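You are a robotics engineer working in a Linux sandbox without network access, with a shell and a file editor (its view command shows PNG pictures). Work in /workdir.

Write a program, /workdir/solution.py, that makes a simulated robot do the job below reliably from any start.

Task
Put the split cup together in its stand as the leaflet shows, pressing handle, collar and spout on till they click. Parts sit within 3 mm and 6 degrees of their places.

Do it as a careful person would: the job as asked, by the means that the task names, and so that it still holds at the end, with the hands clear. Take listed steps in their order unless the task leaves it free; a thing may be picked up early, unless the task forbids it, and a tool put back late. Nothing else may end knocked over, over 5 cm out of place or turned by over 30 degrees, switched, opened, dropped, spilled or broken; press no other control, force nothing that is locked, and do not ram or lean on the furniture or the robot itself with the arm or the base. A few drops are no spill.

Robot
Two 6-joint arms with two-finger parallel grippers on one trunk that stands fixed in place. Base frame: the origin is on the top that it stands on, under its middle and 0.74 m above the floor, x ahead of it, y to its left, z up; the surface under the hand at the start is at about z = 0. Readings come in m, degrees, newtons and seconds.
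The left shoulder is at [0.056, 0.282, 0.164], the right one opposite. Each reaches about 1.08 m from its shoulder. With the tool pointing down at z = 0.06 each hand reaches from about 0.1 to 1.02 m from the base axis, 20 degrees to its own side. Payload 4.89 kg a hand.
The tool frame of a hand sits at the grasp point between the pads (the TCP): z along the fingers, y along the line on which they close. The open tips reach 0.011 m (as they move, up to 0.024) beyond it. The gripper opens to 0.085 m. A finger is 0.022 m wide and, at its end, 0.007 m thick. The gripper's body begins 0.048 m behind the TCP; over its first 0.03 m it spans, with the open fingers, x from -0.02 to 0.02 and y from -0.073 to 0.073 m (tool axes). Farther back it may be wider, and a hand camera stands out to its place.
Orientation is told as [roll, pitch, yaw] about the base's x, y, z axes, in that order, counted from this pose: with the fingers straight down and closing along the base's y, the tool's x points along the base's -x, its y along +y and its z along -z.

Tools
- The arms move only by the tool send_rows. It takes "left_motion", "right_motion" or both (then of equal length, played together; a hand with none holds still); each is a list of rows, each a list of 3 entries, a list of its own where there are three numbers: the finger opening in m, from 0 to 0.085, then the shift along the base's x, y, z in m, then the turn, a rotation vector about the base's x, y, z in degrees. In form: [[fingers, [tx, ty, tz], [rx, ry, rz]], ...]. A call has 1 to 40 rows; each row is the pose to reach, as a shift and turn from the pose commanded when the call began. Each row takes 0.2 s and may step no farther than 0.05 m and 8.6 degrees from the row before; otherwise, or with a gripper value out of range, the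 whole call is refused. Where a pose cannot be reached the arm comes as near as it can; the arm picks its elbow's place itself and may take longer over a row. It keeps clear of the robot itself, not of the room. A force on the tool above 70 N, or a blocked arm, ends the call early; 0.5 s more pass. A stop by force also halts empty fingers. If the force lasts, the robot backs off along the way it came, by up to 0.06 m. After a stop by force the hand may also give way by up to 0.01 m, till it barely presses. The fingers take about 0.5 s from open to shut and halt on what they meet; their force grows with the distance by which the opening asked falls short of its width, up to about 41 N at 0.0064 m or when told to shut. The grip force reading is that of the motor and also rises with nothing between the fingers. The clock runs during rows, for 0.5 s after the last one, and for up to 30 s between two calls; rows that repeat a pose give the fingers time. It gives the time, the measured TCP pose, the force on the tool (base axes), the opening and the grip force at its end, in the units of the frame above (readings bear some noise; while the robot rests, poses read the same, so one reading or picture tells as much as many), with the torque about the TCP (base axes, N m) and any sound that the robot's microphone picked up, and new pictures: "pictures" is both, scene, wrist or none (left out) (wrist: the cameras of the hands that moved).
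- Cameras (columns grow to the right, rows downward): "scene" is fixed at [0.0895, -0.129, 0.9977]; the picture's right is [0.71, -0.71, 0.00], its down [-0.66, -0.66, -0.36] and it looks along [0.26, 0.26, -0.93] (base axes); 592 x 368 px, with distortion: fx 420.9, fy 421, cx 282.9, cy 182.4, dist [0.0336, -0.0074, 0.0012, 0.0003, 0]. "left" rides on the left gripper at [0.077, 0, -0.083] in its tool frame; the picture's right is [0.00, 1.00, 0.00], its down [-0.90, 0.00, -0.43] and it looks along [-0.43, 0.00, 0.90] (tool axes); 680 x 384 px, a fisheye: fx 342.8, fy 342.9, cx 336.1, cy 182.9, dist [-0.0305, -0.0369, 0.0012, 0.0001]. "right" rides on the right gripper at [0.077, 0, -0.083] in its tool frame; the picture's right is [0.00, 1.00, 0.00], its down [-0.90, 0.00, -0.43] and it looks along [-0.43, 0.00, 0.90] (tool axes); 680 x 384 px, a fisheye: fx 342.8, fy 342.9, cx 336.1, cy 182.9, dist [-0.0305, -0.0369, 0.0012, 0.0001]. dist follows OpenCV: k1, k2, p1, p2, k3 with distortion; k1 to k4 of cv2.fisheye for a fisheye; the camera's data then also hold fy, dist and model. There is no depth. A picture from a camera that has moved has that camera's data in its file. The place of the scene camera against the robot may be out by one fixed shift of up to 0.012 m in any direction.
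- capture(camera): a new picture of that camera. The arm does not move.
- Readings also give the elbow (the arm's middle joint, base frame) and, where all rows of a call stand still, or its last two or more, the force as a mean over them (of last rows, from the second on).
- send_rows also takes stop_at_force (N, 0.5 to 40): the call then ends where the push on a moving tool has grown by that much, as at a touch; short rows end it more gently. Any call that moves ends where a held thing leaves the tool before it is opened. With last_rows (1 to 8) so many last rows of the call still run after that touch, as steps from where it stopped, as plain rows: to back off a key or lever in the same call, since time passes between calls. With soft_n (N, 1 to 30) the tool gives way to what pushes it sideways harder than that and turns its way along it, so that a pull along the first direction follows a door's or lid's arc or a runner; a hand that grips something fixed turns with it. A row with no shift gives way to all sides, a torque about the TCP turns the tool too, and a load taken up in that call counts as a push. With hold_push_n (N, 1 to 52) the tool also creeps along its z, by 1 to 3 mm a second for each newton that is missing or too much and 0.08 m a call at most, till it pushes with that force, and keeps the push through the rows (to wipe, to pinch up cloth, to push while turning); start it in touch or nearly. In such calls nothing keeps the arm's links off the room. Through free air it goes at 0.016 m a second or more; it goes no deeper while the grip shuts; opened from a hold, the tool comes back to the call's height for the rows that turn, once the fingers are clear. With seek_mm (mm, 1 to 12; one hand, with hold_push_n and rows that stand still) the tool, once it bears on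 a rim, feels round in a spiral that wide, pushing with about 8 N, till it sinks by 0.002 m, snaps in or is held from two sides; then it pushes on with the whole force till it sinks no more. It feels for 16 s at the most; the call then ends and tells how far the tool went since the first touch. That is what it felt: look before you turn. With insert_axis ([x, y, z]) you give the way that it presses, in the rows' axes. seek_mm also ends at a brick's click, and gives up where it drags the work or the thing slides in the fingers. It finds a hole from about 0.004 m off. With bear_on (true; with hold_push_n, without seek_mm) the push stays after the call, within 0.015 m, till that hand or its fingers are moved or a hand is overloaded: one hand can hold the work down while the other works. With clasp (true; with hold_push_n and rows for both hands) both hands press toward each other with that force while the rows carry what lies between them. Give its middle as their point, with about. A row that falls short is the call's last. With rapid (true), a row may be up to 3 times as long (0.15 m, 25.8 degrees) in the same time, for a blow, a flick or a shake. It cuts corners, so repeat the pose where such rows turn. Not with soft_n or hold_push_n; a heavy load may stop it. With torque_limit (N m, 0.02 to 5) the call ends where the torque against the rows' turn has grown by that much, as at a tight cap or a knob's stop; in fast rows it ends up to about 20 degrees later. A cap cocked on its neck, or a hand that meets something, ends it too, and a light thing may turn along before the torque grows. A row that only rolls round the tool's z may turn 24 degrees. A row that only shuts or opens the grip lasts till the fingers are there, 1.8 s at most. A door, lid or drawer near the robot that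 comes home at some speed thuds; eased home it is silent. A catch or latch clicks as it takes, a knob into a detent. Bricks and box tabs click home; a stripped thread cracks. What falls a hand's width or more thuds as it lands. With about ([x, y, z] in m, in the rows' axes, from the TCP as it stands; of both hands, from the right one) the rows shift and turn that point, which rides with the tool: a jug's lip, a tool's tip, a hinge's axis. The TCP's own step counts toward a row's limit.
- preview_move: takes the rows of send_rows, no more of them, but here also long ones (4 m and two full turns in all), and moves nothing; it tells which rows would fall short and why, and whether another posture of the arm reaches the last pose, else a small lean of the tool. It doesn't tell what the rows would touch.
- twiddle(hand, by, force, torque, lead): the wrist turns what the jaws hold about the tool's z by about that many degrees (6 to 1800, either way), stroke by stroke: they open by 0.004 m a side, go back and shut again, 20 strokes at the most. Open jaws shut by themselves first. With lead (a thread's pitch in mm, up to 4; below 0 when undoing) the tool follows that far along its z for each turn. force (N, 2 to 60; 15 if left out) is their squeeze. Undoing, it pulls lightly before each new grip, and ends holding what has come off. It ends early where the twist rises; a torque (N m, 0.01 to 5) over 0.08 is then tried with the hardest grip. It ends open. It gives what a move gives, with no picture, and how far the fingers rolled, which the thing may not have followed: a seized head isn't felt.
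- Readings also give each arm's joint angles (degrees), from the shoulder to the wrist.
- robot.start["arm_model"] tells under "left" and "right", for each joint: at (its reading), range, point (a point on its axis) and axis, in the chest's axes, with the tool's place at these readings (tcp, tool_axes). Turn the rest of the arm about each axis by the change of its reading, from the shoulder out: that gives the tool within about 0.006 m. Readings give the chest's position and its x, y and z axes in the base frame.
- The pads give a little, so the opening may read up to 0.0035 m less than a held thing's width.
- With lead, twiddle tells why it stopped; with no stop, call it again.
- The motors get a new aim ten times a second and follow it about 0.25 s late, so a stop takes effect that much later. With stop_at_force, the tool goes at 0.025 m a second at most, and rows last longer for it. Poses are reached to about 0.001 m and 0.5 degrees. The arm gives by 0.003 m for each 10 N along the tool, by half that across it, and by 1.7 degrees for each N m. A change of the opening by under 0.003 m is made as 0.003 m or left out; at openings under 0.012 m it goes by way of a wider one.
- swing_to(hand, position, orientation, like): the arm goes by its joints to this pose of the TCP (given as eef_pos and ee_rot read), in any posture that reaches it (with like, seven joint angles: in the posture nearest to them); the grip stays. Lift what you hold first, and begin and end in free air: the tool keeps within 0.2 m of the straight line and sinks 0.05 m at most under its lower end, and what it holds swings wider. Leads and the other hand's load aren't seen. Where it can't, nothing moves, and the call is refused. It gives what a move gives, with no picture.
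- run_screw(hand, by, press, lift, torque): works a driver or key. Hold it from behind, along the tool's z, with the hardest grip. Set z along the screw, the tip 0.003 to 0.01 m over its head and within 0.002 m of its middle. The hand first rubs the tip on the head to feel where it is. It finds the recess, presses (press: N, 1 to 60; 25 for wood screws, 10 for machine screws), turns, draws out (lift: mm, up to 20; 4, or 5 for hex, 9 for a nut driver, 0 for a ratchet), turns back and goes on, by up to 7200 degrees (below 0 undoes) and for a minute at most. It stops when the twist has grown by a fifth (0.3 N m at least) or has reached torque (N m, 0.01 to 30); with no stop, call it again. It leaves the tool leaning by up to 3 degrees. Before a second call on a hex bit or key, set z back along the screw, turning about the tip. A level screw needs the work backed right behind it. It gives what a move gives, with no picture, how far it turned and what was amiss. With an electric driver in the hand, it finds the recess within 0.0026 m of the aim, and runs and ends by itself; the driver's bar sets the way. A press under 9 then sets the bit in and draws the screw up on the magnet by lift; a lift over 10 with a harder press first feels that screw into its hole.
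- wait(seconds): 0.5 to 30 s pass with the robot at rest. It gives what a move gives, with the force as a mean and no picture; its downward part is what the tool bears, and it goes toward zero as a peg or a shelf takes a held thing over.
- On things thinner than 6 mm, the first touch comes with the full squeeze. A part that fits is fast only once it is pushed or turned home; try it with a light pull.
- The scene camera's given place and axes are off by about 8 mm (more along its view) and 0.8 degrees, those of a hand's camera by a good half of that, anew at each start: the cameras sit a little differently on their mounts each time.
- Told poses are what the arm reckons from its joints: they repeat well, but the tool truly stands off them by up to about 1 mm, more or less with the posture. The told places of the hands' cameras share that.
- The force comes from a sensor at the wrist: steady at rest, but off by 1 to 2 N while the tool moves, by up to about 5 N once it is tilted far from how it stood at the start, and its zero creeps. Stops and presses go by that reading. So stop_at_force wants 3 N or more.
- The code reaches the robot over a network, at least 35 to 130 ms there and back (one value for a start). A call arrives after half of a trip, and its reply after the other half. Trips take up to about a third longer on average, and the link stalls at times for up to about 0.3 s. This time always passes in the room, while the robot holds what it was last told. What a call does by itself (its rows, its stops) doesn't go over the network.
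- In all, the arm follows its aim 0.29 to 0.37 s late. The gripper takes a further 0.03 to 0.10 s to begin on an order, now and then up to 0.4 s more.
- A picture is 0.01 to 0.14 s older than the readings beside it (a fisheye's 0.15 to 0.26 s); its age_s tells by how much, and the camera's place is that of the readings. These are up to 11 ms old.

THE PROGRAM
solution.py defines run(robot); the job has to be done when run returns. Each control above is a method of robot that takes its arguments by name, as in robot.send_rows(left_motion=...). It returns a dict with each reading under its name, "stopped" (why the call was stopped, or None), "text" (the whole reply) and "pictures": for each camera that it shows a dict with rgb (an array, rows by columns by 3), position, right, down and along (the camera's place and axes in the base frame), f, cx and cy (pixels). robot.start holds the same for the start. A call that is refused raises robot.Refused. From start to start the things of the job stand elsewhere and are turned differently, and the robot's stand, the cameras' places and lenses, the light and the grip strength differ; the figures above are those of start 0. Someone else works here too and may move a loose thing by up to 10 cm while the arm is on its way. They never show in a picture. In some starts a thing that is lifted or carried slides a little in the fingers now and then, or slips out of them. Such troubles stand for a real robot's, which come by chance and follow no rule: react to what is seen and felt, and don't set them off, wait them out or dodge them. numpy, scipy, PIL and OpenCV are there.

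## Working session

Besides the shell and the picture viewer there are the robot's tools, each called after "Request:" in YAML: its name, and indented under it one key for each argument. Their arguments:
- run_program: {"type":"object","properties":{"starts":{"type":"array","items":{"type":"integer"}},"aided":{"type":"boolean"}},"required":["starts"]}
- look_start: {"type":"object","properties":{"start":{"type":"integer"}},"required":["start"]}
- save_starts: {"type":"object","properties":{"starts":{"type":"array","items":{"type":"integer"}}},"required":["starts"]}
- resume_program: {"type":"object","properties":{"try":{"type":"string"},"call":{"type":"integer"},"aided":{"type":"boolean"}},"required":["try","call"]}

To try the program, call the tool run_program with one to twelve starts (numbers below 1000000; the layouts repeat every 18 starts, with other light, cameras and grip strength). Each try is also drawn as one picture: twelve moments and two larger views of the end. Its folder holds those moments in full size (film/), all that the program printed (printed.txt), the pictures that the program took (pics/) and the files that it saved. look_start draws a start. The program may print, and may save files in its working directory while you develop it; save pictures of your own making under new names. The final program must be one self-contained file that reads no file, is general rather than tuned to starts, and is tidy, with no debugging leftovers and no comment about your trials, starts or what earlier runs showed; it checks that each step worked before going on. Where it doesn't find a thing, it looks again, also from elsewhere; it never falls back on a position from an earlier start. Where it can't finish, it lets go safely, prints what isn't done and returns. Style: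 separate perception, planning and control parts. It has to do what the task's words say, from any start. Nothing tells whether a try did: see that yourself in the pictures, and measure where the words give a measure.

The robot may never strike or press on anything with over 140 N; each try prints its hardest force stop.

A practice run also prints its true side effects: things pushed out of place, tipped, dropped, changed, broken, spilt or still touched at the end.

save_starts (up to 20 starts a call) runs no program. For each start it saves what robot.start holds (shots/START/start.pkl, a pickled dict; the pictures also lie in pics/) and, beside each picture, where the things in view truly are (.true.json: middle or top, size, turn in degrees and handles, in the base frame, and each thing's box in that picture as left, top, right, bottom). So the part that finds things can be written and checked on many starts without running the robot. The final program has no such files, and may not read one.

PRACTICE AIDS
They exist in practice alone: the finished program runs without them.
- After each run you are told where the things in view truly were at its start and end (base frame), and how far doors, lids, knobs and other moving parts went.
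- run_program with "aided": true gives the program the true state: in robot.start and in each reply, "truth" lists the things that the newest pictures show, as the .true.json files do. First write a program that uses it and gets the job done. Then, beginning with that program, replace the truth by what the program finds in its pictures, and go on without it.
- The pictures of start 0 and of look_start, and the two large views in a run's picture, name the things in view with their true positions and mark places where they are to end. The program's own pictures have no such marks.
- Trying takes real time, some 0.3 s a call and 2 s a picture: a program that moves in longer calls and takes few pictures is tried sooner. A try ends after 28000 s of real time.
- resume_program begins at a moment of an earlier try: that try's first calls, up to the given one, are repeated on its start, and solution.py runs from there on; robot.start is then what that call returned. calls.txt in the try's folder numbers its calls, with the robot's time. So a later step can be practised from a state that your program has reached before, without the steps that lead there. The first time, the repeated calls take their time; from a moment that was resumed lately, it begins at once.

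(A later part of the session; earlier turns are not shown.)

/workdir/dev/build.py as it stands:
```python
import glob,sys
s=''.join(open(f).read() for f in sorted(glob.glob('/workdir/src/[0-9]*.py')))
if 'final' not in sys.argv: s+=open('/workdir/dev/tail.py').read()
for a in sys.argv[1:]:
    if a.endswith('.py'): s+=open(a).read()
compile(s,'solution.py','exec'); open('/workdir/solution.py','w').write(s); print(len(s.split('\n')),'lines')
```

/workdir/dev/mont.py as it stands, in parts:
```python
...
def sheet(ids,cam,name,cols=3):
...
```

Request:
run_program:
  starts: [108,109,110,111,112,113,114,115,116]

```text
start 108: the program ran to its end; ended at 676 s after 327 calls; force stops 0; side effects: none; picture: runs/022_start108/film.png
truly, at the start (base frame, m): split cup middle [0.215, 0.282, 0.049], turned -74.0 degrees; long divider middle [0.284, -0.14, 0.047], turned -90.0 degrees; medium divider middle [0.374, -0.14, 0.047], turned -90.0 degrees; medium divider middle [0.464, -0.14, 0.047], turned -90.0 degrees; short divider middle [0.329, -0.27, 0.047], turned -90.0 degrees; short divider middle [0.419, -0.27, 0.047], turned -90.0 degrees; dust lid middle [0.483, 0.06, 0.026], turned -90.0 degrees; cup handle middle [0.229, 0.434, 0.018], turned 81.0 degrees; cup collar middle [0.372, 0.228, 0.017], turned 16.0 degrees; cup spout middle [0.448, 0.37, 0.076], turned -90.0 degrees; split cup leaflet middle [0.65, 0.077, 0.133], turned -90.0 degrees; split cup board middle [0.373, 0.06, 0.033], turned -90.0 degrees; cup stand middle [0.343, 0.06, 0.026], turned -90.0 degrees
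truly, at the end (base frame, m): split cup middle [0.343, 0.059, 0.063], turned -90.0 degrees; dust lid middle [0.343, 0.059, 0.12], turned -90.0 degrees; cup handle middle [0.343, -0.017, 0.065], turned -89.0 degrees; cup collar middle [0.343, 0.059, 0.103], turned 15.0 degrees; cup spout middle [0.344, 0.125, 0.094], turned -90.0 degrees; cup stand middle [0.343, 0.06, 0.026], turned -90.0 degrees; split cup board middle [0.373, 0.06, 0.033], turned -90.0 degrees; split cup leaflet middle [0.65, 0.077, 0.133], turned -90.0 degrees
The cup is put together.

start 109: the program ran to its end; ended at 689 s after 332 calls; force stops 0; side effects: none; picture: runs/022_start109/film.png
truly, at the start (base frame, m): split cup middle [0.223, 0.222, 0.049], turned -158.0 degrees; long divider middle [0.284, -0.14, 0.047], turned -90.0 degrees; medium divider middle [0.374, -0.14, 0.047], turned -90.0 degrees; medium divider middle [0.464, -0.14, 0.047], turned -90.0 degrees; short divider middle [0.329, -0.27, 0.047], turned -90.0 degrees; short divider middle [0.419, -0.27, 0.047], turned -90.0 degrees; dust lid middle [0.483, 0.06, 0.026], turned -90.0 degrees; cup handle middle [0.22, 0.344, 0.018], turned -79.0 degrees; cup collar middle [0.405, 0.262, 0.017], turned -29.0 degrees; cup spout middle [0.448, 0.37, 0.076], turned -90.0 degrees; split cup leaflet middle [0.652, 0.06, 0.133], turned -90.0 degrees; split cup board middle [0.373, 0.06, 0.033], turned -90.0 degrees; cup stand middle [0.343, 0.06, 0.026], turned -90.0 degrees
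truly, at the end (base frame, m): split cup middle [0.343, 0.06, 0.063], turned -90.0 degrees; dust lid middle [0.343, 0.059, 0.12], turned -89.0 degrees; cup handle middle [0.344, -0.017, 0.065], turned -90.0 degrees; cup collar middle [0.343, 0.06, 0.103], turned -30.0 degrees; cup spout middle [0.343, 0.126, 0.094], turned -90.0 degrees; cup stand middle [0.343, 0.06, 0.026], turned -90.0 degrees; split cup board middle [0.373, 0.06, 0.033], turned -90.0 degrees; split cup leaflet middle [0.652, 0.06, 0.133], turned -90.0 degrees
The cup is put together.

start 110: the program ran to its end; ended at 767 s after 369 calls; force stops 0; side effects: none; picture: runs/022_start110/film.png
truly, at the start (base frame, m): split cup middle [0.177, 0.181, 0.046], turned -38.0 degrees; long divider middle [0.284, -0.19, 0.047], turned -90.0 degrees; medium divider middle [0.374, -0.19, 0.047], turned -90.0 degrees; medium divider middle [0.464, -0.19, 0.047], turned -90.0 degrees; short divider middle [0.329, -0.32, 0.047], turned -90.0 degrees; short divider middle [0.419, -0.32, 0.047], turned -90.0 degrees; dust lid middle [0.483, 0.01, 0.026], turned -90.0 degrees; cup handle middle [0.234, 0.351, 0.018], turned 23.0 degrees; cup collar middle [0.406, 0.157, 0.017], turned -86.0 degrees; cup spout middle [0.448, 0.32, 0.076], turned -90.0 degrees; split cup leaflet middle [0.651, -0.003, 0.133], turned -90.0 degrees; split cup board middle [0.373, 0.01, 0.033], turned -90.0 degrees; cup stand middle [0.343, 0.01, 0.026], turned -90.0 degrees
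truly, at the end (base frame, m): split cup middle [0.343, 0.009, 0.063], turned -90.0 degrees; dust lid middle [0.343, 0.009, 0.12], turned -91.0 degrees; cup handle middle [0.344, -0.067, 0.065], turned -88.0 degrees; cup collar middle [0.343, 0.009, 0.103], turned -84.0 degrees; cup spout middle [0.343, 0.075, 0.094], turned -91.0 degrees; cup stand middle [0.343, 0.01, 0.026], turned -90.0 degrees; split cup board middle [0.373, 0.01, 0.033], turned -90.0 degrees; split cup leaflet middle [0.651, -0.003, 0.133], turned -90.0 degrees
Trying again, as the collar is not seen where it was.
The cup is put together.

start 111: the program ran to its end; ended at 661 s after 325 calls; force stops 0; side effects: none; picture: runs/022_start111/film.png
truly, at the start (base frame, m): split cup middle [0.183, 0.215, 0.046], turned 29.0 degrees; long divider middle [0.284, -0.19, 0.047], turned -90.0 degrees; medium divider middle [0.374, -0.19, 0.047], turned -90.0 degrees; medium divider middle [0.464, -0.19, 0.047], turned -90.0 degrees; short divider middle [0.329, -0.32, 0.047], turned -90.0 degrees; short divider middle [0.419, -0.32, 0.047], turned -90.0 degrees; dust lid middle [0.483, 0.01, 0.026], turned -90.0 degrees; cup handle middle [0.306, 0.395, 0.018], turned 77.0 degrees; cup collar middle [0.427, 0.214, 0.017], turned 50.0 degrees; cup spout middle [0.448, 0.32, 0.076], turned -90.0 degrees; split cup leaflet middle [0.652, 0.042, 0.133], turned -90.0 degrees; split cup board middle [0.373, 0.01, 0.033], turned -90.0 degrees
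truly, at the end (base frame, m): split cup middle [0.343, 0.009, 0.063], turned -90.0 degrees; dust lid middle [0.343, 0.009, 0.12], turned -89.0 degrees; cup handle middle [0.344, -0.067, 0.065], turned -89.0 degrees; cup collar middle [0.343, 0.009, 0.103], turned 52.0 degrees; cup spout middle [0.343, 0.075, 0.094], turned -91.0 degrees; split cup leaflet middle [0.652, 0.042, 0.133], turned -90.0 degrees; cup stand middle [0.343, 0.01, 0.026], turned -90.0 degrees; split cup board middle [0.373, 0.01, 0.033], turned -90.0 degrees
The cup is put together.

start 112: the program ran to its end; ended at 665 s after 330 calls; force stops 0; side effects: none; picture: runs/022_start112/film.png
truly, at the start (base frame, m): split cup middle [0.199, 0.219, 0.049], turned 171.0 degrees; long divider middle [0.234, -0.14, 0.047], turned -90.0 degrees; medium divider middle [0.324, -0.14, 0.047], turned -90.0 degrees; medium divider middle [0.414, -0.14, 0.047], turned -90.0 degrees; short divider middle [0.279, -0.27, 0.047], turned -90.0 degrees; short divider middle [0.369, -0.27, 0.047], turned -90.0 degrees; dust lid middle [0.433, 0.06, 0.026], turned -90.0 degrees; cup handle middle [0.225, 0.311, 0.018], turned 3.0 degrees; cup collar middle [0.414, 0.266, 0.017], turned -9.0 degrees; cup spout middle [0.398, 0.37, 0.076], turned -90.0 degrees; split cup leaflet middle [0.6, 0.072, 0.133], turned -90.0 degrees; split cup board middle [0.323, 0.06, 0.033], turned -90.0 degrees; cup stand middle [0.293, 0.06, 0.026], turned -90.0 degrees
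truly, at the end (base frame, m): split cup middle [0.293, 0.059, 0.063], turned -90.0 degrees; dust lid middle [0.293, 0.059, 0.12], turned -88.0 degrees; cup handle middle [0.293, -0.017, 0.065], turned -89.0 degrees; cup collar middle [0.293, 0.059, 0.103], turned -5.0 degrees; cup spout middle [0.293, 0.125, 0.094], turned -90.0 degrees; split cup leaflet middle [0.6, 0.072, 0.133], turned -90.0 degrees; cup stand middle [0.293, 0.06, 0.026], turned -90.0 degrees; split cup board middle [0.323, 0.06, 0.033], turned -90.0 degrees
The cup is put together.

start 113: the program ran to its end; ended at 768 s after 346 calls; force stops 0; side effects: none; picture: runs/022_start113/film.png
truly, at the start (base frame, m): split cup middle [0.221, 0.234, 0.049], turned -39.0 degrees; long divider middle [0.234, -0.14, 0.047], turned -90.0 degrees; medium divider middle [0.324, -0.14, 0.047], turned -90.0 degrees; medium divider middle [0.414, -0.14, 0.047], turned -90.0 degrees; short divider middle [0.279, -0.27, 0.047], turned -90.0 degrees; short divider middle [0.369, -0.27, 0.047], turned -90.0 degrees; dust lid middle [0.433, 0.06, 0.026], turned -90.0 degrees; cup handle middle [0.209, 0.348, 0.018], turned 12.0 degrees; cup collar middle [0.41, 0.222, 0.017], turned 36.0 degrees; cup spout middle [0.398, 0.37, 0.076], turned -90.0 degrees; split cup leaflet middle [0.598, 0.06, 0.133], turned -90.0 degrees; split cup board middle [0.323, 0.06, 0.033], turned -90.0 degrees; cup stand middle [0.293, 0.06, 0.026], turned -90.0 degrees
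truly, at the end (base frame, m): split cup middle [0.292, 0.06, 0.063], turned -89.0 degrees; long divider middle [0.292, 0.061, 0.065], turned -89.0 degrees; medium divider middle [0.279, 0.06, 0.065], turned 91.0 degrees; medium divider middle [0.305, 0.061, 0.065], turned -89.0 degrees; short divider middle [0.477, 0.051, 0.019], turned -1.0 degrees; short divider middle [0.318, 0.061, 0.065], turned -88.0 degrees; dust lid middle [0.433, 0.06, 0.026], turned -90.0 degrees; cup handle middle [0.209, 0.348, 0.018], turned 12.0 degrees; cup collar middle [0.41, 0.222, 0.017], turned 36.0 degrees; cup spout middle [0.398, 0.37, 0.076], turned -90.0 degrees; split cup leaflet middle [0.598, 0.06, 0.133], turned -90.0 degrees; cup stand middle [0.293, 0.06, 0.026], turned -90.0 degrees; split cup board middle [0.323, 0.06, 0.033], turned -90.0 degrees
Trying again, as the part slipped out of the fingers.
Trying again, as the short divider is not seen where it was.
Trying again, as the part slipped out of the fingers.
Trying again, as the fingers did not get hold of the short divider.
Trying again, as the part slipped out of the fingers.
Trying again, as there is no way to take the short divider.
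Trying again, as there is no way to take the short divider.
Trying again, as there is no way to take the short divider.
Trying again, as there is no way to take the short divider.
Trying again, as there is no way to take the short divider.
Trying again, as there is no way to take the short divider.
Stopped, as the short divider could not be fitted.
Not fitted: short divider, handle, collar, spout, lid

start 114: the program ran to its end; ended at 751 s after 362 calls; force stops 0; side effects: none; picture: runs/022_start114/film.png
truly, at the start (base frame, m): split cup middle [0.253, 0.259, 0.049], turned 177.0 degrees; long divider middle [0.284, -0.14, 0.047], turned -90.0 degrees; medium divider middle [0.374, -0.14, 0.047], turned -90.0 degrees; medium divider middle [0.464, -0.14, 0.047], turned -90.0 degrees; short divider middle [0.329, -0.27, 0.047], turned -90.0 degrees; short divider middle [0.419, -0.27, 0.047], turned -90.0 degrees; dust lid middle [0.483, 0.06, 0.026], turned -90.0 degrees; cup handle middle [0.195, 0.149, 0.018], turned 51.0 degrees; cup collar middle [0.433, 0.272, 0.017], turned 150.0 degrees; cup spout middle [0.448, 0.37, 0.076], turned -90.0 degrees; split cup leaflet middle [0.648, 0.06, 0.133], turned -90.0 degrees; split cup board middle [0.373, 0.06, 0.033], turned -90.0 degrees; cup stand middle [0.343, 0.06, 0.026], turned -90.0 degrees
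truly, at the end (base frame, m): split cup middle [0.344, 0.06, 0.063], turned -90.0 degrees; dust lid middle [0.343, 0.059, 0.12], turned -92.0 degrees; cup handle middle [0.343, -0.016, 0.065], turned -91.0 degrees; cup collar middle [0.344, 0.06, 0.103], turned 152.0 degrees; cup spout middle [0.343, 0.126, 0.094], turned -87.0 degrees; cup stand middle [0.343, 0.06, 0.026], turned -90.0 degrees; split cup board middle [0.373, 0.06, 0.033], turned -90.0 degrees; split cup leaflet middle [0.648, 0.06, 0.133], turned -90.0 degrees
Trying again, as the part slipped out of the fingers.
The cup is put together.

start 115: the program ran to its end; ended at 754 s after 363 calls; force stops 0; side effects: none; picture: runs/022_start115/film.png
truly, at the start (base frame, m): split cup middle [0.178, 0.159, 0.049], turned -101.0 degrees; long divider middle [0.234, -0.24, 0.047], turned -90.0 degrees; medium divider middle [0.324, -0.24, 0.047], turned -90.0 degrees; medium divider middle [0.414, -0.24, 0.047], turned -90.0 degrees; short divider middle [0.279, -0.37, 0.047], turned -90.0 degrees; short divider middle [0.369, -0.37, 0.047], turned -90.0 degrees; dust lid middle [0.437, -0.14, 0.025], turned 94.0 degrees; cup handle middle [0.286, 0.215, 0.018], turned 161.0 degrees; cup collar middle [0.41, 0.135, 0.017], turned 100.0 degrees; cup spout middle [0.398, 0.27, 0.076], turned -90.0 degrees; split cup leaflet middle [0.598, -0.04, 0.133], turned -90.0 degrees; split cup board middle [0.323, -0.04, 0.033], turned -90.0 degrees
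truly, at the end (base frame, m): split cup middle [0.293, -0.041, 0.063], turned -90.0 degrees; dust lid middle [0.294, -0.04, 0.12], turned 92.0 degrees; cup handle middle [0.293, -0.117, 0.065], turned -90.0 degrees; cup collar middle [0.293, -0.041, 0.103], turned 101.0 degrees; cup spout middle [0.293, 0.025, 0.094], turned -91.0 degrees; split cup leaflet middle [0.598, -0.04, 0.133], turned -90.0 degrees; split cup board middle [0.323, -0.04, 0.033], turned -90.0 degrees; cup stand middle [0.293, -0.04, 0.026], turned -90.0 degrees
Trying again, as the handle is not seen where it was.
The cup is put together.

start 116: the program ran to its end; ended at 668 s after 328 calls; force stops 0; side effects: none; picture: runs/022_start116/film.png
truly, at the start (base frame, m): split cup middle [0.304, 0.463, 0.049], turned -170.0 degrees; long divider middle [0.284, -0.14, 0.047], turned -90.0 degrees; medium divider middle [0.374, -0.14, 0.047], turned -90.0 degrees; medium divider middle [0.464, -0.14, 0.047], turned -90.0 degrees; short divider middle [0.329, -0.27, 0.047], turned -90.0 degrees; short divider middle [0.419, -0.27, 0.047], turned -90.0 degrees; dust lid middle [0.483, 0.06, 0.026], turned -90.0 degrees; cup handle middle [0.216, 0.216, 0.017], turned -90.0 degrees; cup collar middle [0.435, 0.221, 0.017], turned -16.0 degrees; cup spout middle [0.448, 0.37, 0.076], turned -90.0 degrees; split cup leaflet middle [0.648, 0.06, 0.133], turned -90.0 degrees; split cup board middle [0.373, 0.06, 0.033], turned -90.0 degrees; cup stand middle [0.343, 0.06, 0.026], turned -90.0 degrees
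truly, at the end (base frame, m): split cup middle [0.344, 0.06, 0.063], turned -91.0 degrees; dust lid middle [0.344, 0.06, 0.12], turned -89.0 degrees; cup handle middle [0.343, -0.017, 0.065], turned -91.0 degrees; cup collar middle [0.344, 0.06, 0.103], turned -18.0 degrees; cup spout middle [0.345, 0.126, 0.094], turned -91.0 degrees; cup stand middle [0.343, 0.06, 0.026], turned -90.0 degrees; split cup board middle [0.373, 0.06, 0.033], turned -90.0 degrees; split cup leaflet middle [0.648, 0.06, 0.133], turned -90.0 degrees
The cup is put together.
```

View /workdir/runs/022_start113/film.png

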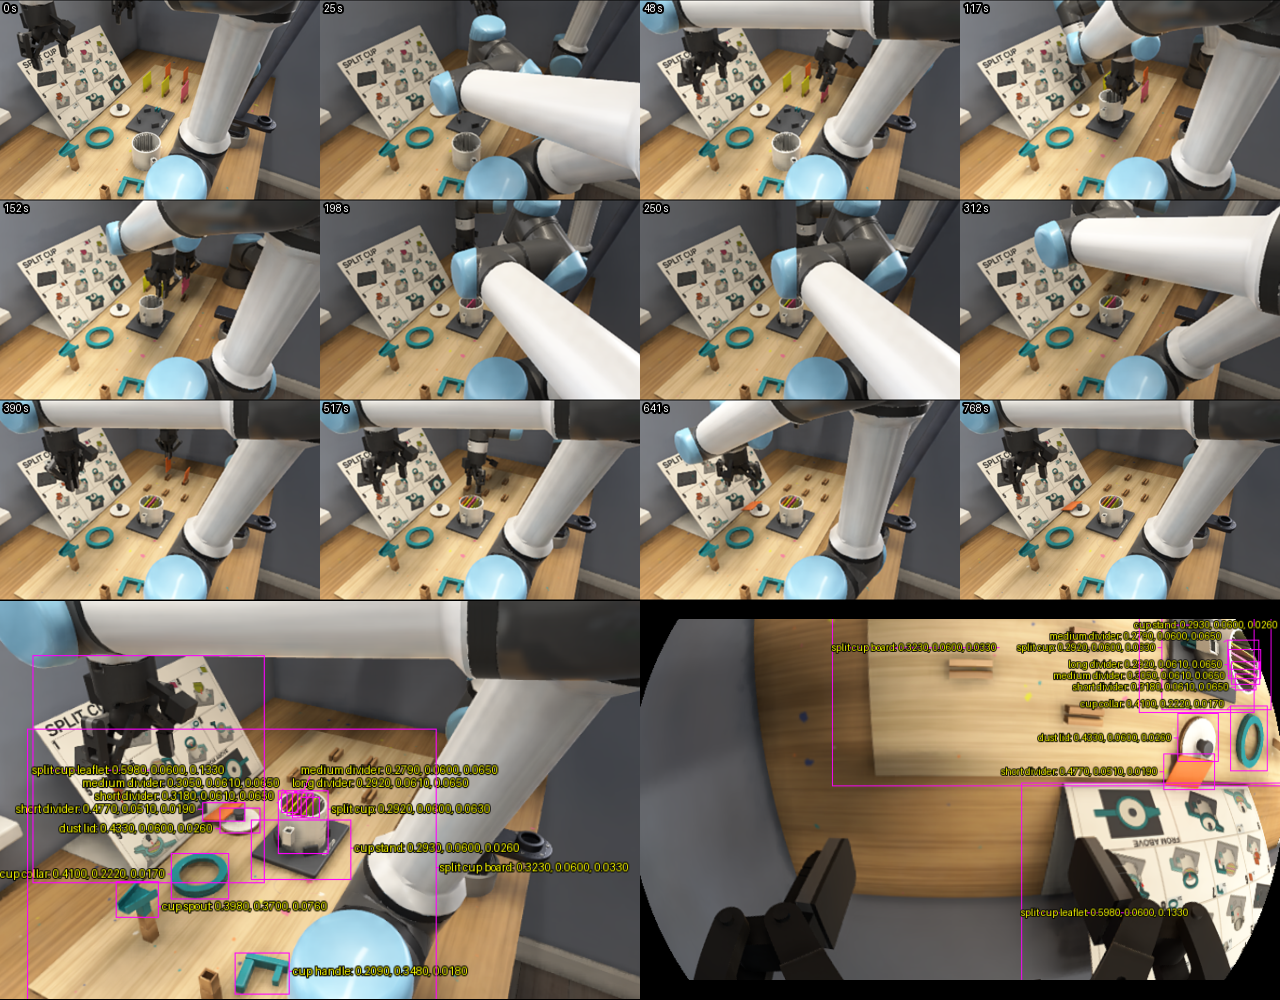

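```bash
cd /workdir && cp solution.py dev/solution_022.py; ls runs/022_start113 runs/022_start113/pics | tr '\n' ' ' | cut -c1-1500; echo; sed -n 195,200p runs/022_start113/calls.txt | cut -c1-300
```

```text
runs/022_start113: calls.txt film film.png pics printed.txt solution.py  runs/022_start113/pics: 000_left.json 000_left.png 000_right.json 000_right.png 000_scene.json 000_scene.png 003_left.json 003_left.png 007_right.json 007_right.png 011_left.json 011_left.png 015_left.json 015_left.png 020_left.json 020_left.png 026_right.json 026_right.png 030_right.json 030_right.png 035_right.json 035_right.png 040_left.json 040_left.png 052_left.json 052_left.png 053_right.json 053_right.png 057_left.json 057_left.png 058_right.json 058_right.png 067_left.json 067_left.png 068_right.json 068_right.png 073_right.json 073_right.png 085_left.json 085_left.png 086_right.json 086_right.png 089_left.json 089_left.png 090_right.json 090_right.png 103_left.json 103_left.png 104_right.json 104_right.png 108_right.json 108_right.png 116_left.json 116_left.png 117_right.json 117_right.png 120_left.json 120_left.png 121_right.json 121_right.png 134_left.json 134_left.png 135_right.json 135_right.png 138_right.json 138_right.png 155_right.json 155_right.png 158_right.json 158_right.png 162_right.json 162_right.png 165_right.json 165_right.png 176_left.json 176_left.png 177_right.json 177_right.png 179_left.json 179_left.png 191_left.json 191_left.png 192_right.json 192_right.png 196_left.json 196_left.png 197_right.json 197_right.png 209_left.json 209_left.png 210_right.json 210_right.png 213_right.json 213_right.png 224_left.json 224_left.png 225_right.json 225_right.png 228_left.json 228_left.p

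195 404.3 s capture
196 404.3 s capture
197 406.6 s send_rows
198 407.7 s send_rows
199 408.7 s send_rows
200 409.7 s send_rows
```

```bash
cd /workdir && python3 dev/build.py
```

```text
2188 lines
```

Request:
run_program:
  starts: [113]
  aided: true

```text
start 113: the program ran to its end; ended at 627 s after 322 calls; force stops 0; side effects: none; picture: runs/023_start113/film.png
truly, at the start (base frame, m): split cup middle [0.221, 0.234, 0.049], turned -39.0 degrees; long divider middle [0.234, -0.14, 0.047], turned -90.0 degrees; medium divider middle [0.324, -0.14, 0.047], turned -90.0 degrees; medium divider middle [0.414, -0.14, 0.047], turned -90.0 degrees; short divider middle [0.279, -0.27, 0.047], turned -90.0 degrees; short divider middle [0.369, -0.27, 0.047], turned -90.0 degrees; dust lid middle [0.433, 0.06, 0.026], turned -90.0 degrees; cup handle middle [0.209, 0.348, 0.018], turned 12.0 degrees; cup collar middle [0.41, 0.222, 0.017], turned 36.0 degrees; cup spout middle [0.398, 0.37, 0.076], turned -90.0 degrees; split cup leaflet middle [0.598, 0.06, 0.133], turned -90.0 degrees; split cup board middle [0.323, 0.06, 0.033], turned -90.0 degrees; cup stand middle [0.293, 0.06, 0.026], turned -90.0 degrees
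truly, at the end (base frame, m): split cup middle [0.293, 0.059, 0.063], turned -90.0 degrees; dust lid middle [0.293, 0.059, 0.12], turned -89.0 degrees; cup handle middle [0.294, -0.017, 0.065], turned -88.0 degrees; cup collar middle [0.293, 0.059, 0.103], turned 36.0 degrees; cup spout middle [0.293, 0.125, 0.094], turned -91.0 degrees; split cup leaflet middle [0.598, 0.06, 0.133], turned -90.0 degrees; cup stand middle [0.293, 0.06, 0.026], turned -90.0 degrees; split cup board middle [0.323, 0.06, 0.033], turned -90.0 degrees
The cup is put together.
```

```bash
cd /workdir && ls runs/022_start113/pics | grep png | tail -n +38 | tr '\n' ' '; echo; awk '{printf "%s:%s:%s ", $1,$2,substr($4,1,1)}' runs/022_start113/calls.txt | cut -c1500-; cat runs/022_start113/pics/213_right.json; cat dev/lib.py
```

```text
176_left.png 177_right.png 179_left.png 191_left.png 192_right.png 196_left.png 197_right.png 209_left.png 210_right.png 213_right.png 224_left.png 225_right.png 228_left.png 229_right.png 241_left.png 242_right.png 245_right.png 254_right.png 257_right.png 261_right.png 264_right.png 277_right.png 280_right.png 283_right.png 287_right.png 297_right.png 300_right.png 304_right.png 307_right.png 319_left.png 322_left.png 325_left.png 331_left.png 334_left.png 337_left.png 343_left.png 346_left.png 349_left.png 355_left.png 358_left.png 361_left.png 366_left.png 370_left.png 373_left.png 381_left.png 384_left.png 388_left.png 
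293.4:c 139:295.5:s 140:298.2:s 141:299.6:s 142:303.0:s 143:306.6:s 144:311.6:s 145:314.4:s 146:315.4:w 147:315.5:c 148:315.5:c 149:317.5:w 150:317.6:c 151:319.6:s 152:322.3:s 153:323.7:s 154:325.1:s 155:327.7:s 156:331.1:s 157:335.4:s 158:341.3:s 159:343.3:s 160:344.3:w 161:344.4:c 162:344.4:c 163:349.5:s 164:350.5:w 165:350.6:c 166:350.6:c 167:353.0:s 168:354.0:s 169:355.0:s 170:356.1:s 171:357.1:s 172:359.9:s 173:364.8:s 174:366.2:s 175:368.8:s 176:369.8:w 177:369.9:c 178:369.9:c 179:374.6:s 180:375.6:w 181:375.6:c 182:377.9:s 183:380.5:s 184:381.9:s 185:385.4:s 186:389.8:s 187:393.8:s 188:397.1:s 189:398.8:s 190:399.8:w 191:399.8:c 192:399.9:c 193:403.2:s 194:404.2:w 195:404.3:c 196:404.3:c 197:406.6:s 198:407.7:s 199:408.7:s 200:409.7:s 201:410.8:s 202:413.6:s 203:418.4:s 204:419.8:s 205:422.4:s 206:423.5:w 207:423.5:c 208:423.6:c 209:427.9:s 210:429.0:w 211:429.0:c 212:430.1:w 213:433.2:s 214:437.7:s 215:439.4:s 216:443.0:s 217:444.6:s 218:445.7:w 219:445.7:c 220:451.0:s 221:452.0:w 222:452.2:c 223:456.5:s 224:457.6:w 225:457.8:c 226:466.6:s 227:467.6:w 228:467.7:c 229:469.9:s 230:472.6:s 231:474.1:s 232:477.5:s 233:483.9:s 234:485.0:w 235:486.4:s 236:490.1:s 237:494.4:s 238:496.0:s 239:497.1:w 240:497.1:c 241:499.9:s 242:501.0:w 243:501.0:c 244:504.6:s 245:505.6:w 246:505.7:c 247:517.0:s 248:518.1:w 249:518.1:c 250:520.3:s 251:523.0:s 252:525.4:s 253:527.2:s 254:530.0:s 255:531.0:w 256:534.6:s 257:538.7:s 258:539.8:w 259:539.8:c 260:542.6:s 261:543.7:w 262:543.7:c 263:547.2:s 264:548.3:w 265:548.3:c 266:559.6:s 267:560.6:w 268:560.7:c 269:562.9:s 270:565.5:s 271:566.9:s 272:570.4:s 273:573.9:s 274:575.0:w 275:576.8:s 276:580.3:s 277:583.6:s 278:584.7:w 279:584.7:c 280:587.5:s 281:588.5:w 282:588.6:c 283:592.1:s 284:593.1:w 285:593.2:c 286:608.8:w 287:612.9:s 288:616.1:s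 289:617.1:w 290:617.2:c 291:619.9:s 292:621.0:w 293:621.0:c 294:624.5:s 295:625.5:w 296:625.6:c 297:641.5:w 298:645.4:s 299:648.5:s 300:649.6:w 301:649.6:c 302:652.4:s 303:653.4:w 304:653.5:c 305:657.0:s 306:658.0:w 307:658.1:c 308:671.8:w 309:675.9:s 310:679.0:s 311:680.1:w 312:680.1:c 313:682.9:s 314:683.9:w 315:684.0:c 316:687.5:s 317:688.6:w 318:688.6:c 319:702.1:w 320:706.0:s 321:709.1:s 322:710.2:w 323:710.2:c 324:713.0:s 325:714.1:w 326:714.1:c 327:717.7:s 328:718.7:w 329:718.8:c 330:730.5:w 331:734.4:s 332:736.0:s 333:737.7:s 334:739.3:s 335:742.5:s 336:743.6:w 337:743.6:c 338:746.4:s 339:747.4:w 340:747.5:c 341:751.0:s 342:752.0:w 343:752.1:c 344:762.6:w 345:766.5:s 346:767.5:w 
{"position": [0.377, -0.3472, 0.2265], "right": [-0.9994, -0.0035, 0.0344], "down": [0.0115, 0.9063, 0.4225], "along": [-0.0327, 0.4227, -0.9057], "f": 342.8, "cx": 336.1, "cy": 182.9, "fy": 342.9, "dist": [-0.0305, -0.0369, 0.0012, 0.0001], "model": "fisheye", "age_s": 0.17}import glob, json, os, pickle, re
_src=''.join(open(f).read() for f in sorted(glob.glob('/workdir/src/[0-8]*.py')))
exec(compile(_src,'sol','exec'))
np.set_printoptions(precision=4,suppress=True,linewidth=170)
def pic(path):
    c=json.load(open(path.replace('.png','.json'))); c['rgb']=cv2.imread(path)[:,:,::-1].copy(); return c
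_a=np.radians(25.5)
CAM=pose_of([0.077,0,-0.083],np.column_stack([[0,1,0],[-np.cos(_a),0,-np.sin(_a)],[-np.sin(_a),0,np.cos(_a)]]))
def rawview(run,n,mount,side='left',gap=0.085):
    p=pic(glob.glob(f'/workdir/runs/{run:03d}_*/pics/{n:03d}_{side}.png')[0])
    told=pose_of(p['position'],np.column_stack([p[k] for k in('right','down','along')]))
    v=View(p,side,mount,{side:told@inverse(CAM)},{side:gap}); v.name=f'{run}/{n}'; return v
def overlay(view,traces,scale=3,pad=25,crop=True,gain=1.0,extra=()):
    im=np.clip(view.rgb[:,:,::-1]*gain,0,255).astype(np.uint8); im=cv2.resize(im,None,fx=scale,fy=scale,interpolation=cv2.INTER_CUBIC); P=[]
    def dot(p,c): cv2.circle(im,tuple(np.round((p+0.5)*scale-0.5).astype(int).tolist()),1,c,-1)
    for e in traces:
        if e.view is not view: continue
        px=view.camera.pixels(e.local()); m=e.misfit(); P.append(px)
        for p,mm,w in zip(px,m,e.weight): dot(p,(0,255,0) if abs(mm)<0.6 and w>0.12 else (0,220,255) if abs(mm)<1.1 and w>0.12 else (0,0,255))
    for pts in extra:
        for p in view.pixels(pts): dot(p,(255,0,255))
    if crop and P:
        P=np.vstack(P); a=np.maximum((P.min(0)-pad)*scale,0).astype(int); b=((P.max(0)+pad)*scale).astype(int); im=im[a[1]:b[1],a[0]:b[0]].copy()
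    cv2.putText(im,getattr(view,'name',''),(3,14),0,0.5,(255,255,0),1)
    return im
def show(ims,width=1800,out='/workdir/dev/sheet.png'):
    rows=[[]]
    for i in ims:
        if rows[-1] and sum(j.shape[1]+3 for j in rows[-1])+i.shape[1]>width: rows.append([])
        rows[-1].append(i)
    R=[]
    for r in rows:
        H=max(i.shape[0] for i in r); R.append(np.hstack([cv2.copyMakeBorder(i,0,H-i.shape[0]+3,0,3,cv2.BORDER_CONSTANT) for i in r]))
    W=max(r.shape[1] for r in R); cv2.imwrite(out,np.vstack([cv2.copyMakeBorder(r,0,0,0,W-r.shape[1],cv2.BORDER_CONSTANT) for r in R]))
def fmt(p):
    return f"[{p[0,3]*1e3:.2f} {p[1,3]*1e3:.2f} {p[2,3]*1e3:.2f}] rpy {np.round(Rotation.from_matrix(p[:3,:3]).as_euler('xyz',degrees=True),2)}"
def fit_dims(make,dims,views,body,bodies,others=(),rounds=3,sig=2.0):
    """make(dims dict)->Shape. Joint fit of dims and free poses by finite differences."""
    from scipy.optimize import least_squares
    keys=list(dims); d0=np.array([dims[k] for k in keys],float); d=d0.copy()
    for it in range(rounds):
        body.shape=make(dict(zip(keys,d)))
        tr=fit(views,bodies,others,FINE if it==0 else SETTLED)
        if it==0: tr=fit(views,bodies,others,(4,))
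        base=body.shape; J=[]
        mine=[e for e in tr if e.body is body]
        r0=np.concatenate([e.misfit() for e in mine]); w=np.concatenate([e.weight for e in mine])
        for k in range(len(keys)):
            dd=d.copy(); dd[k]+=1e-4; s=make(dict(zip(keys,dd)))
            if s.points.shape!=base.points.shape or np.abs(s.points-base.points).max()>1e-5:
                dd[k]-=2e-4; s=make(dict(zip(keys,dd)))
            body.shape=s; J.append((np.concatenate([e.misfit() for e in mine])-r0)/(dd[k]-d[k]))
        body.shape=base; p0=body.pose.copy()
        for k in range(6):
            t=np.zeros(6); t[k]=1e-6; body.pose=p0@twist_pose(t); J.append((np.concatenate([e.misfit() for e in mine])-r0)/1e-6)
        body.pose=p0; J=np.array(J).T
        st=block_diag(np.eye(len(keys))/sig**2,body.stiffness); off=np.r_[d-d0,pose_twist(inverse(body.prior)@body.pose)]; x=np.zeros(J.shape[1])
        for tol in (2,1.2,0.8,0.8):
            ww=w/(1+((r0+J@x)/tol)**2)**2; N=J.T@(J*ww[:,None])+st; x=np.linalg.solve(N,-J.T@(ww*r0)-st@off)
        d=d+x[:len(keys)]; body.pose=p0@twist_pose(x[len(keys):])
    body.shape=make(dict(zip(keys,d))); tr=fit(views,bodies,others,(2,2)); sd=np.sqrt(np.diag(np.linalg.inv(N)))
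    print(body.kind,fmt(body.pose),'support %.2f'%body.support); print('  ',', '.join(f'{k}={v:.2f}({s:.2f})' for k,v,s in zip(keys,d,sd)))
    return tr
def Tool(r,s): return pose_of(r[s+'_eef_pos'],Rotation.from_euler('xyz',r[s+'_ee_rot'],degrees=True).as_matrix()@np.diag([-1,1,-1]))
def logviews(d):
    log=dict(pickle.load(open(d+'/log.pkl','rb'))); st=log['start']; V={}
    cams={s:Camera(st['pictures'][s],s,Tool(st,s)) for s in('left','right')}
    if 'over1' in log: cams['left'].balance(log['over1']['pictures']['left']['rgb']); cams['right'].balance(log['over2']['pictures']['right']['rgb'])
    for k,r in log.items():
        for s,p in r['pictures'].items():
            if s=='scene': continue
            v=View(cams[s],p['rgb'],{h:Tool(r,h) for h in cams},{h:r[h+'_finger_gap'] for h in cams}); v.name=k+s[0]; V[v.name]=v
    return log,cams,V
TRUE={'cup':'split cup','handle':'cup handle','collar':'cup collar','spout':'cup spout','lid':'dust lid','stand':'cup stand'}
def truth_err(b,T):
    c=[t for t in T if t['name']==TRUE.get(b.kind,b.kind)]
    if not c: return 'no truth'
    t=min(c,key=lambda t:np.linalg.norm(t['centre']-b.middle)); e=(b.middle-t['centre'])/MM
    return '%5.1f %5.1f %5.1f yaw %6.1f tilt %4.1f/%d'%(*e,wrap(heading(b.pose[:3,0])-t['yaw']),angle_between(b.pose[:3,2],Z),t['tilt'])
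def load(d):
    """returns rec, cams, views by number"""
    rec=pickle.load(open(d+'/rec.pkl','rb')); st=rec[0][1]
    cams={s:Camera(st['pictures'][s],s,Tool(st,s)) for s in('left','right')}
    last=[r[1] for r in rec if 'mounts' in r[1]]; V={}
    for k,r in rec:
        if k=='view' and not np.any(cams[r['hand']].gain!=1): cams[r['hand']].balance(cv2.imdecode(r['jpg'],1))
    if last:
        for h in cams: cams[h].pose=last[-1]['mounts'][h]; cams[h].gain=last[-1]['gains'][h]
    for k,r in rec:
        if k=='view':
            v=View(cams[r['hand']],cv2.imdecode(r['jpg'],1),r['tools'],r['gaps']); v.name='v%d%s'%(r['n'],r['hand'][0]); v.n=r['n']; v.truth=r['truth']; V[r['n']]=v
    return rec,cams,V
def scene_at(r):
    sc=Scene(); sc.anchor(Body(*r['stand'])); sc.loose=[Body(*b) for b in r['loose']]; sc.fitted=[Body(*b) for b in r['fitted']]; sc.held=r['held'] and Body(*r['held']); return sc
def plain(v,scale=1.0): return overlay(v,[],scale,crop=False)
def job_at(d,r,rec=None):
    rec=rec or pickle.load(open(d+'/rec.pkl','rb'))
    class R: start=rec[0][1]
    J=Job(R); sc=scene_at(r); J.scene=J.planner.scene=sc; J.cup=next((b for b in sc.fitted if b.kind=='cup'),None)
    for h in J.cameras: J.cameras[h].pose=r['mounts'][h]
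    return J
```

```bash
cd /workdir && cat > dev/sheet.py <<'E'
# python3 dev/sheet.py RUNDIR scale n1 n2 ...
import sys,glob,cv2,numpy as np
d,sc=sys.argv[1],float(sys.argv[2]); ims=[]
for n in sys.argv[3:]:
    f=glob.glob(f'{d}/pics/{int(n):03d}_*.png')[0]; im=cv2.resize(cv2.imread(f),None,fx=sc,fy=sc,interpolation=cv2.INTER_AREA); cv2.putText(im,f.split('/')[-1][:-4],(3,14),0,0.5,(255,255,0),1); ims.append(im)
k=max(1,1400//ims[0].shape[1]); ims+=[0*ims[0]]*(-len(ims)%k)
cv2.imwrite('/workdir/dev/sheet.png',np.vstack([np.hstack(ims[i:i+k]) for i in range(0,len(ims),k)]))
E
python3 dev/sheet.py runs/022_start113 0.68 245 254 261 264 277 280 287 297 300 307 319 322
```

```text
(no output)
```

View /workdir/dev/sheet.png

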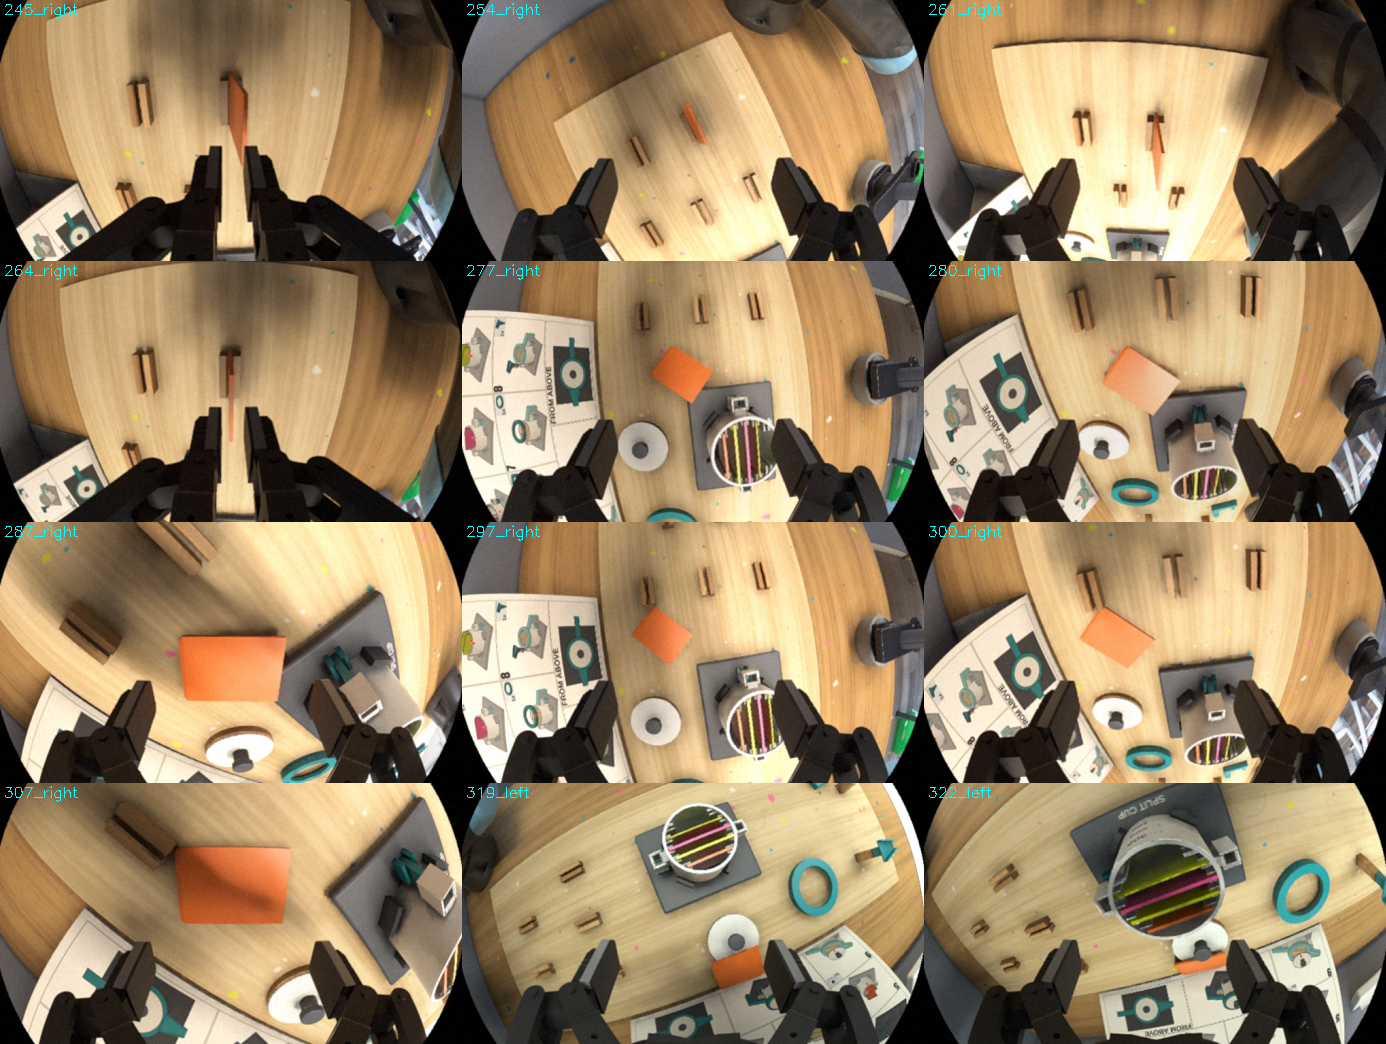

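```bash
cd /workdir && for s in 020_start56 020_start57 021_start60; do echo "== $s"; grep -A8 -E "^PLAN .*divider.*'w', (5|7)" runs/$s/log.txt | cut -c1-170; done
```

```text
== 020_start56
== 020_start57
PLAN medium divider 3.3s ('right', 'grasp', '[18.0 12.7 37.5] rpy [90.  0.  0.]', 'w', 75.0, 'lean 1')
TRACK v30 True medium divider [518.7 -117.8 10.1] rpy [ 89.2   0.3 -89.9] sup 0.91 ev 569 vs truth [ 0.2 -0.9 -0.4] tilt 90
  #135 t=331.7 r n=7 g=85 d=[ -0.4  -0.2 -22.2] r=0  -> [ 482.6 -135.9   51.4] F [0.1, 1.3, 1.2] gap 85.1/0.0 
  #136 t=334.4 r n=10 g=85 d=[ -0.7   0.1 -28.1] r=0 {'stop_at_force': 8} -> [ 481.8 -135.8   23.1] F [0.6, 1.3, 0.9] gap 85.1/0.1 
  #137 t=335.9 r n=3 g=0 d=[0. 0. 0.] r=0  -> [ 482.1 -135.8   24.4] F [0.2, 1.1, 3.8] gap 75.1/37.2 
  #138 t=339.5 r n=14 g=0 d=[ 0.  0. 45.] r=0 {'stop_at_force': 35} -> [ 481.3 -135.9   67.9] F [1.0, 1.6, -0.1] gap 75.1/37.3 
HANDOVER
  #139 t=343.7 r n=18 g=0 d=[-154.7  139.8  189.6] r=73  -> [327.2   3.7 257.4] F [0.5, 2.3, -0.2] gap 0.0/26.1 heard: thud | stopped in row 17 (right hand): the held thi
MISHAP the part slipped out of the fingers
== 021_start60
PLAN long divider 3.1s ('right', 'grasp', '[-18.0 -12.7 37.5] rpy [ 90.   0. 180.]', 'w', 75.0, 'lean 1')
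TRACK v19 True long divider [316.1 -64.7 11.1] rpy [-89.7   0.3  90.4] sup 0.81 ev 525 vs truth [-0.4  0.1  0.3] tilt 90
  #82 t=206.3 r n=7 g=85 d=[ -0.6   1.3 -21.8] r=1  -> [278.9 -82.9  52. ] F [-0.1, 0.4, 0.5] gap 85.3/0.0 
  #83 t=208.9 r n=10 g=85 d=[ -0.1  -0.1 -28. ] r=0 {'stop_at_force': 8} -> [279.1 -82.8  24.5] F [-0.5, 0.3, 0.5] gap 85.3/0.1 
  #84 t=210.4 r n=3 g=0 d=[0. 0. 0.] r=0  -> [279.2 -82.8  24.9] F [0.0, 0.1, 3.3] gap 75.2/38.4 
  #85 t=213.9 r n=14 g=0 d=[ 0.  0. 45.] r=0 {'stop_at_force': 35} -> [278.6 -82.8  69. ] F [-0.2, 0.2, -0.3] gap 75.2/38.9 
HANDOVER
  #86 t=218.4 r n=18 g=0 d=[ 48.   86.7 188.6] r=74  -> [327.    3.6 257.6] F [-0.9, -1.2, 0.0] gap 75.2/39.0 
  #87 t=223.4 l n=21 g=12 d=[ -53.2 -153.4   28.6] r=114  -> [366.8 131.7 298.8] F [0.7, 0.0, -1.1] gap 10.8/0.1 
```

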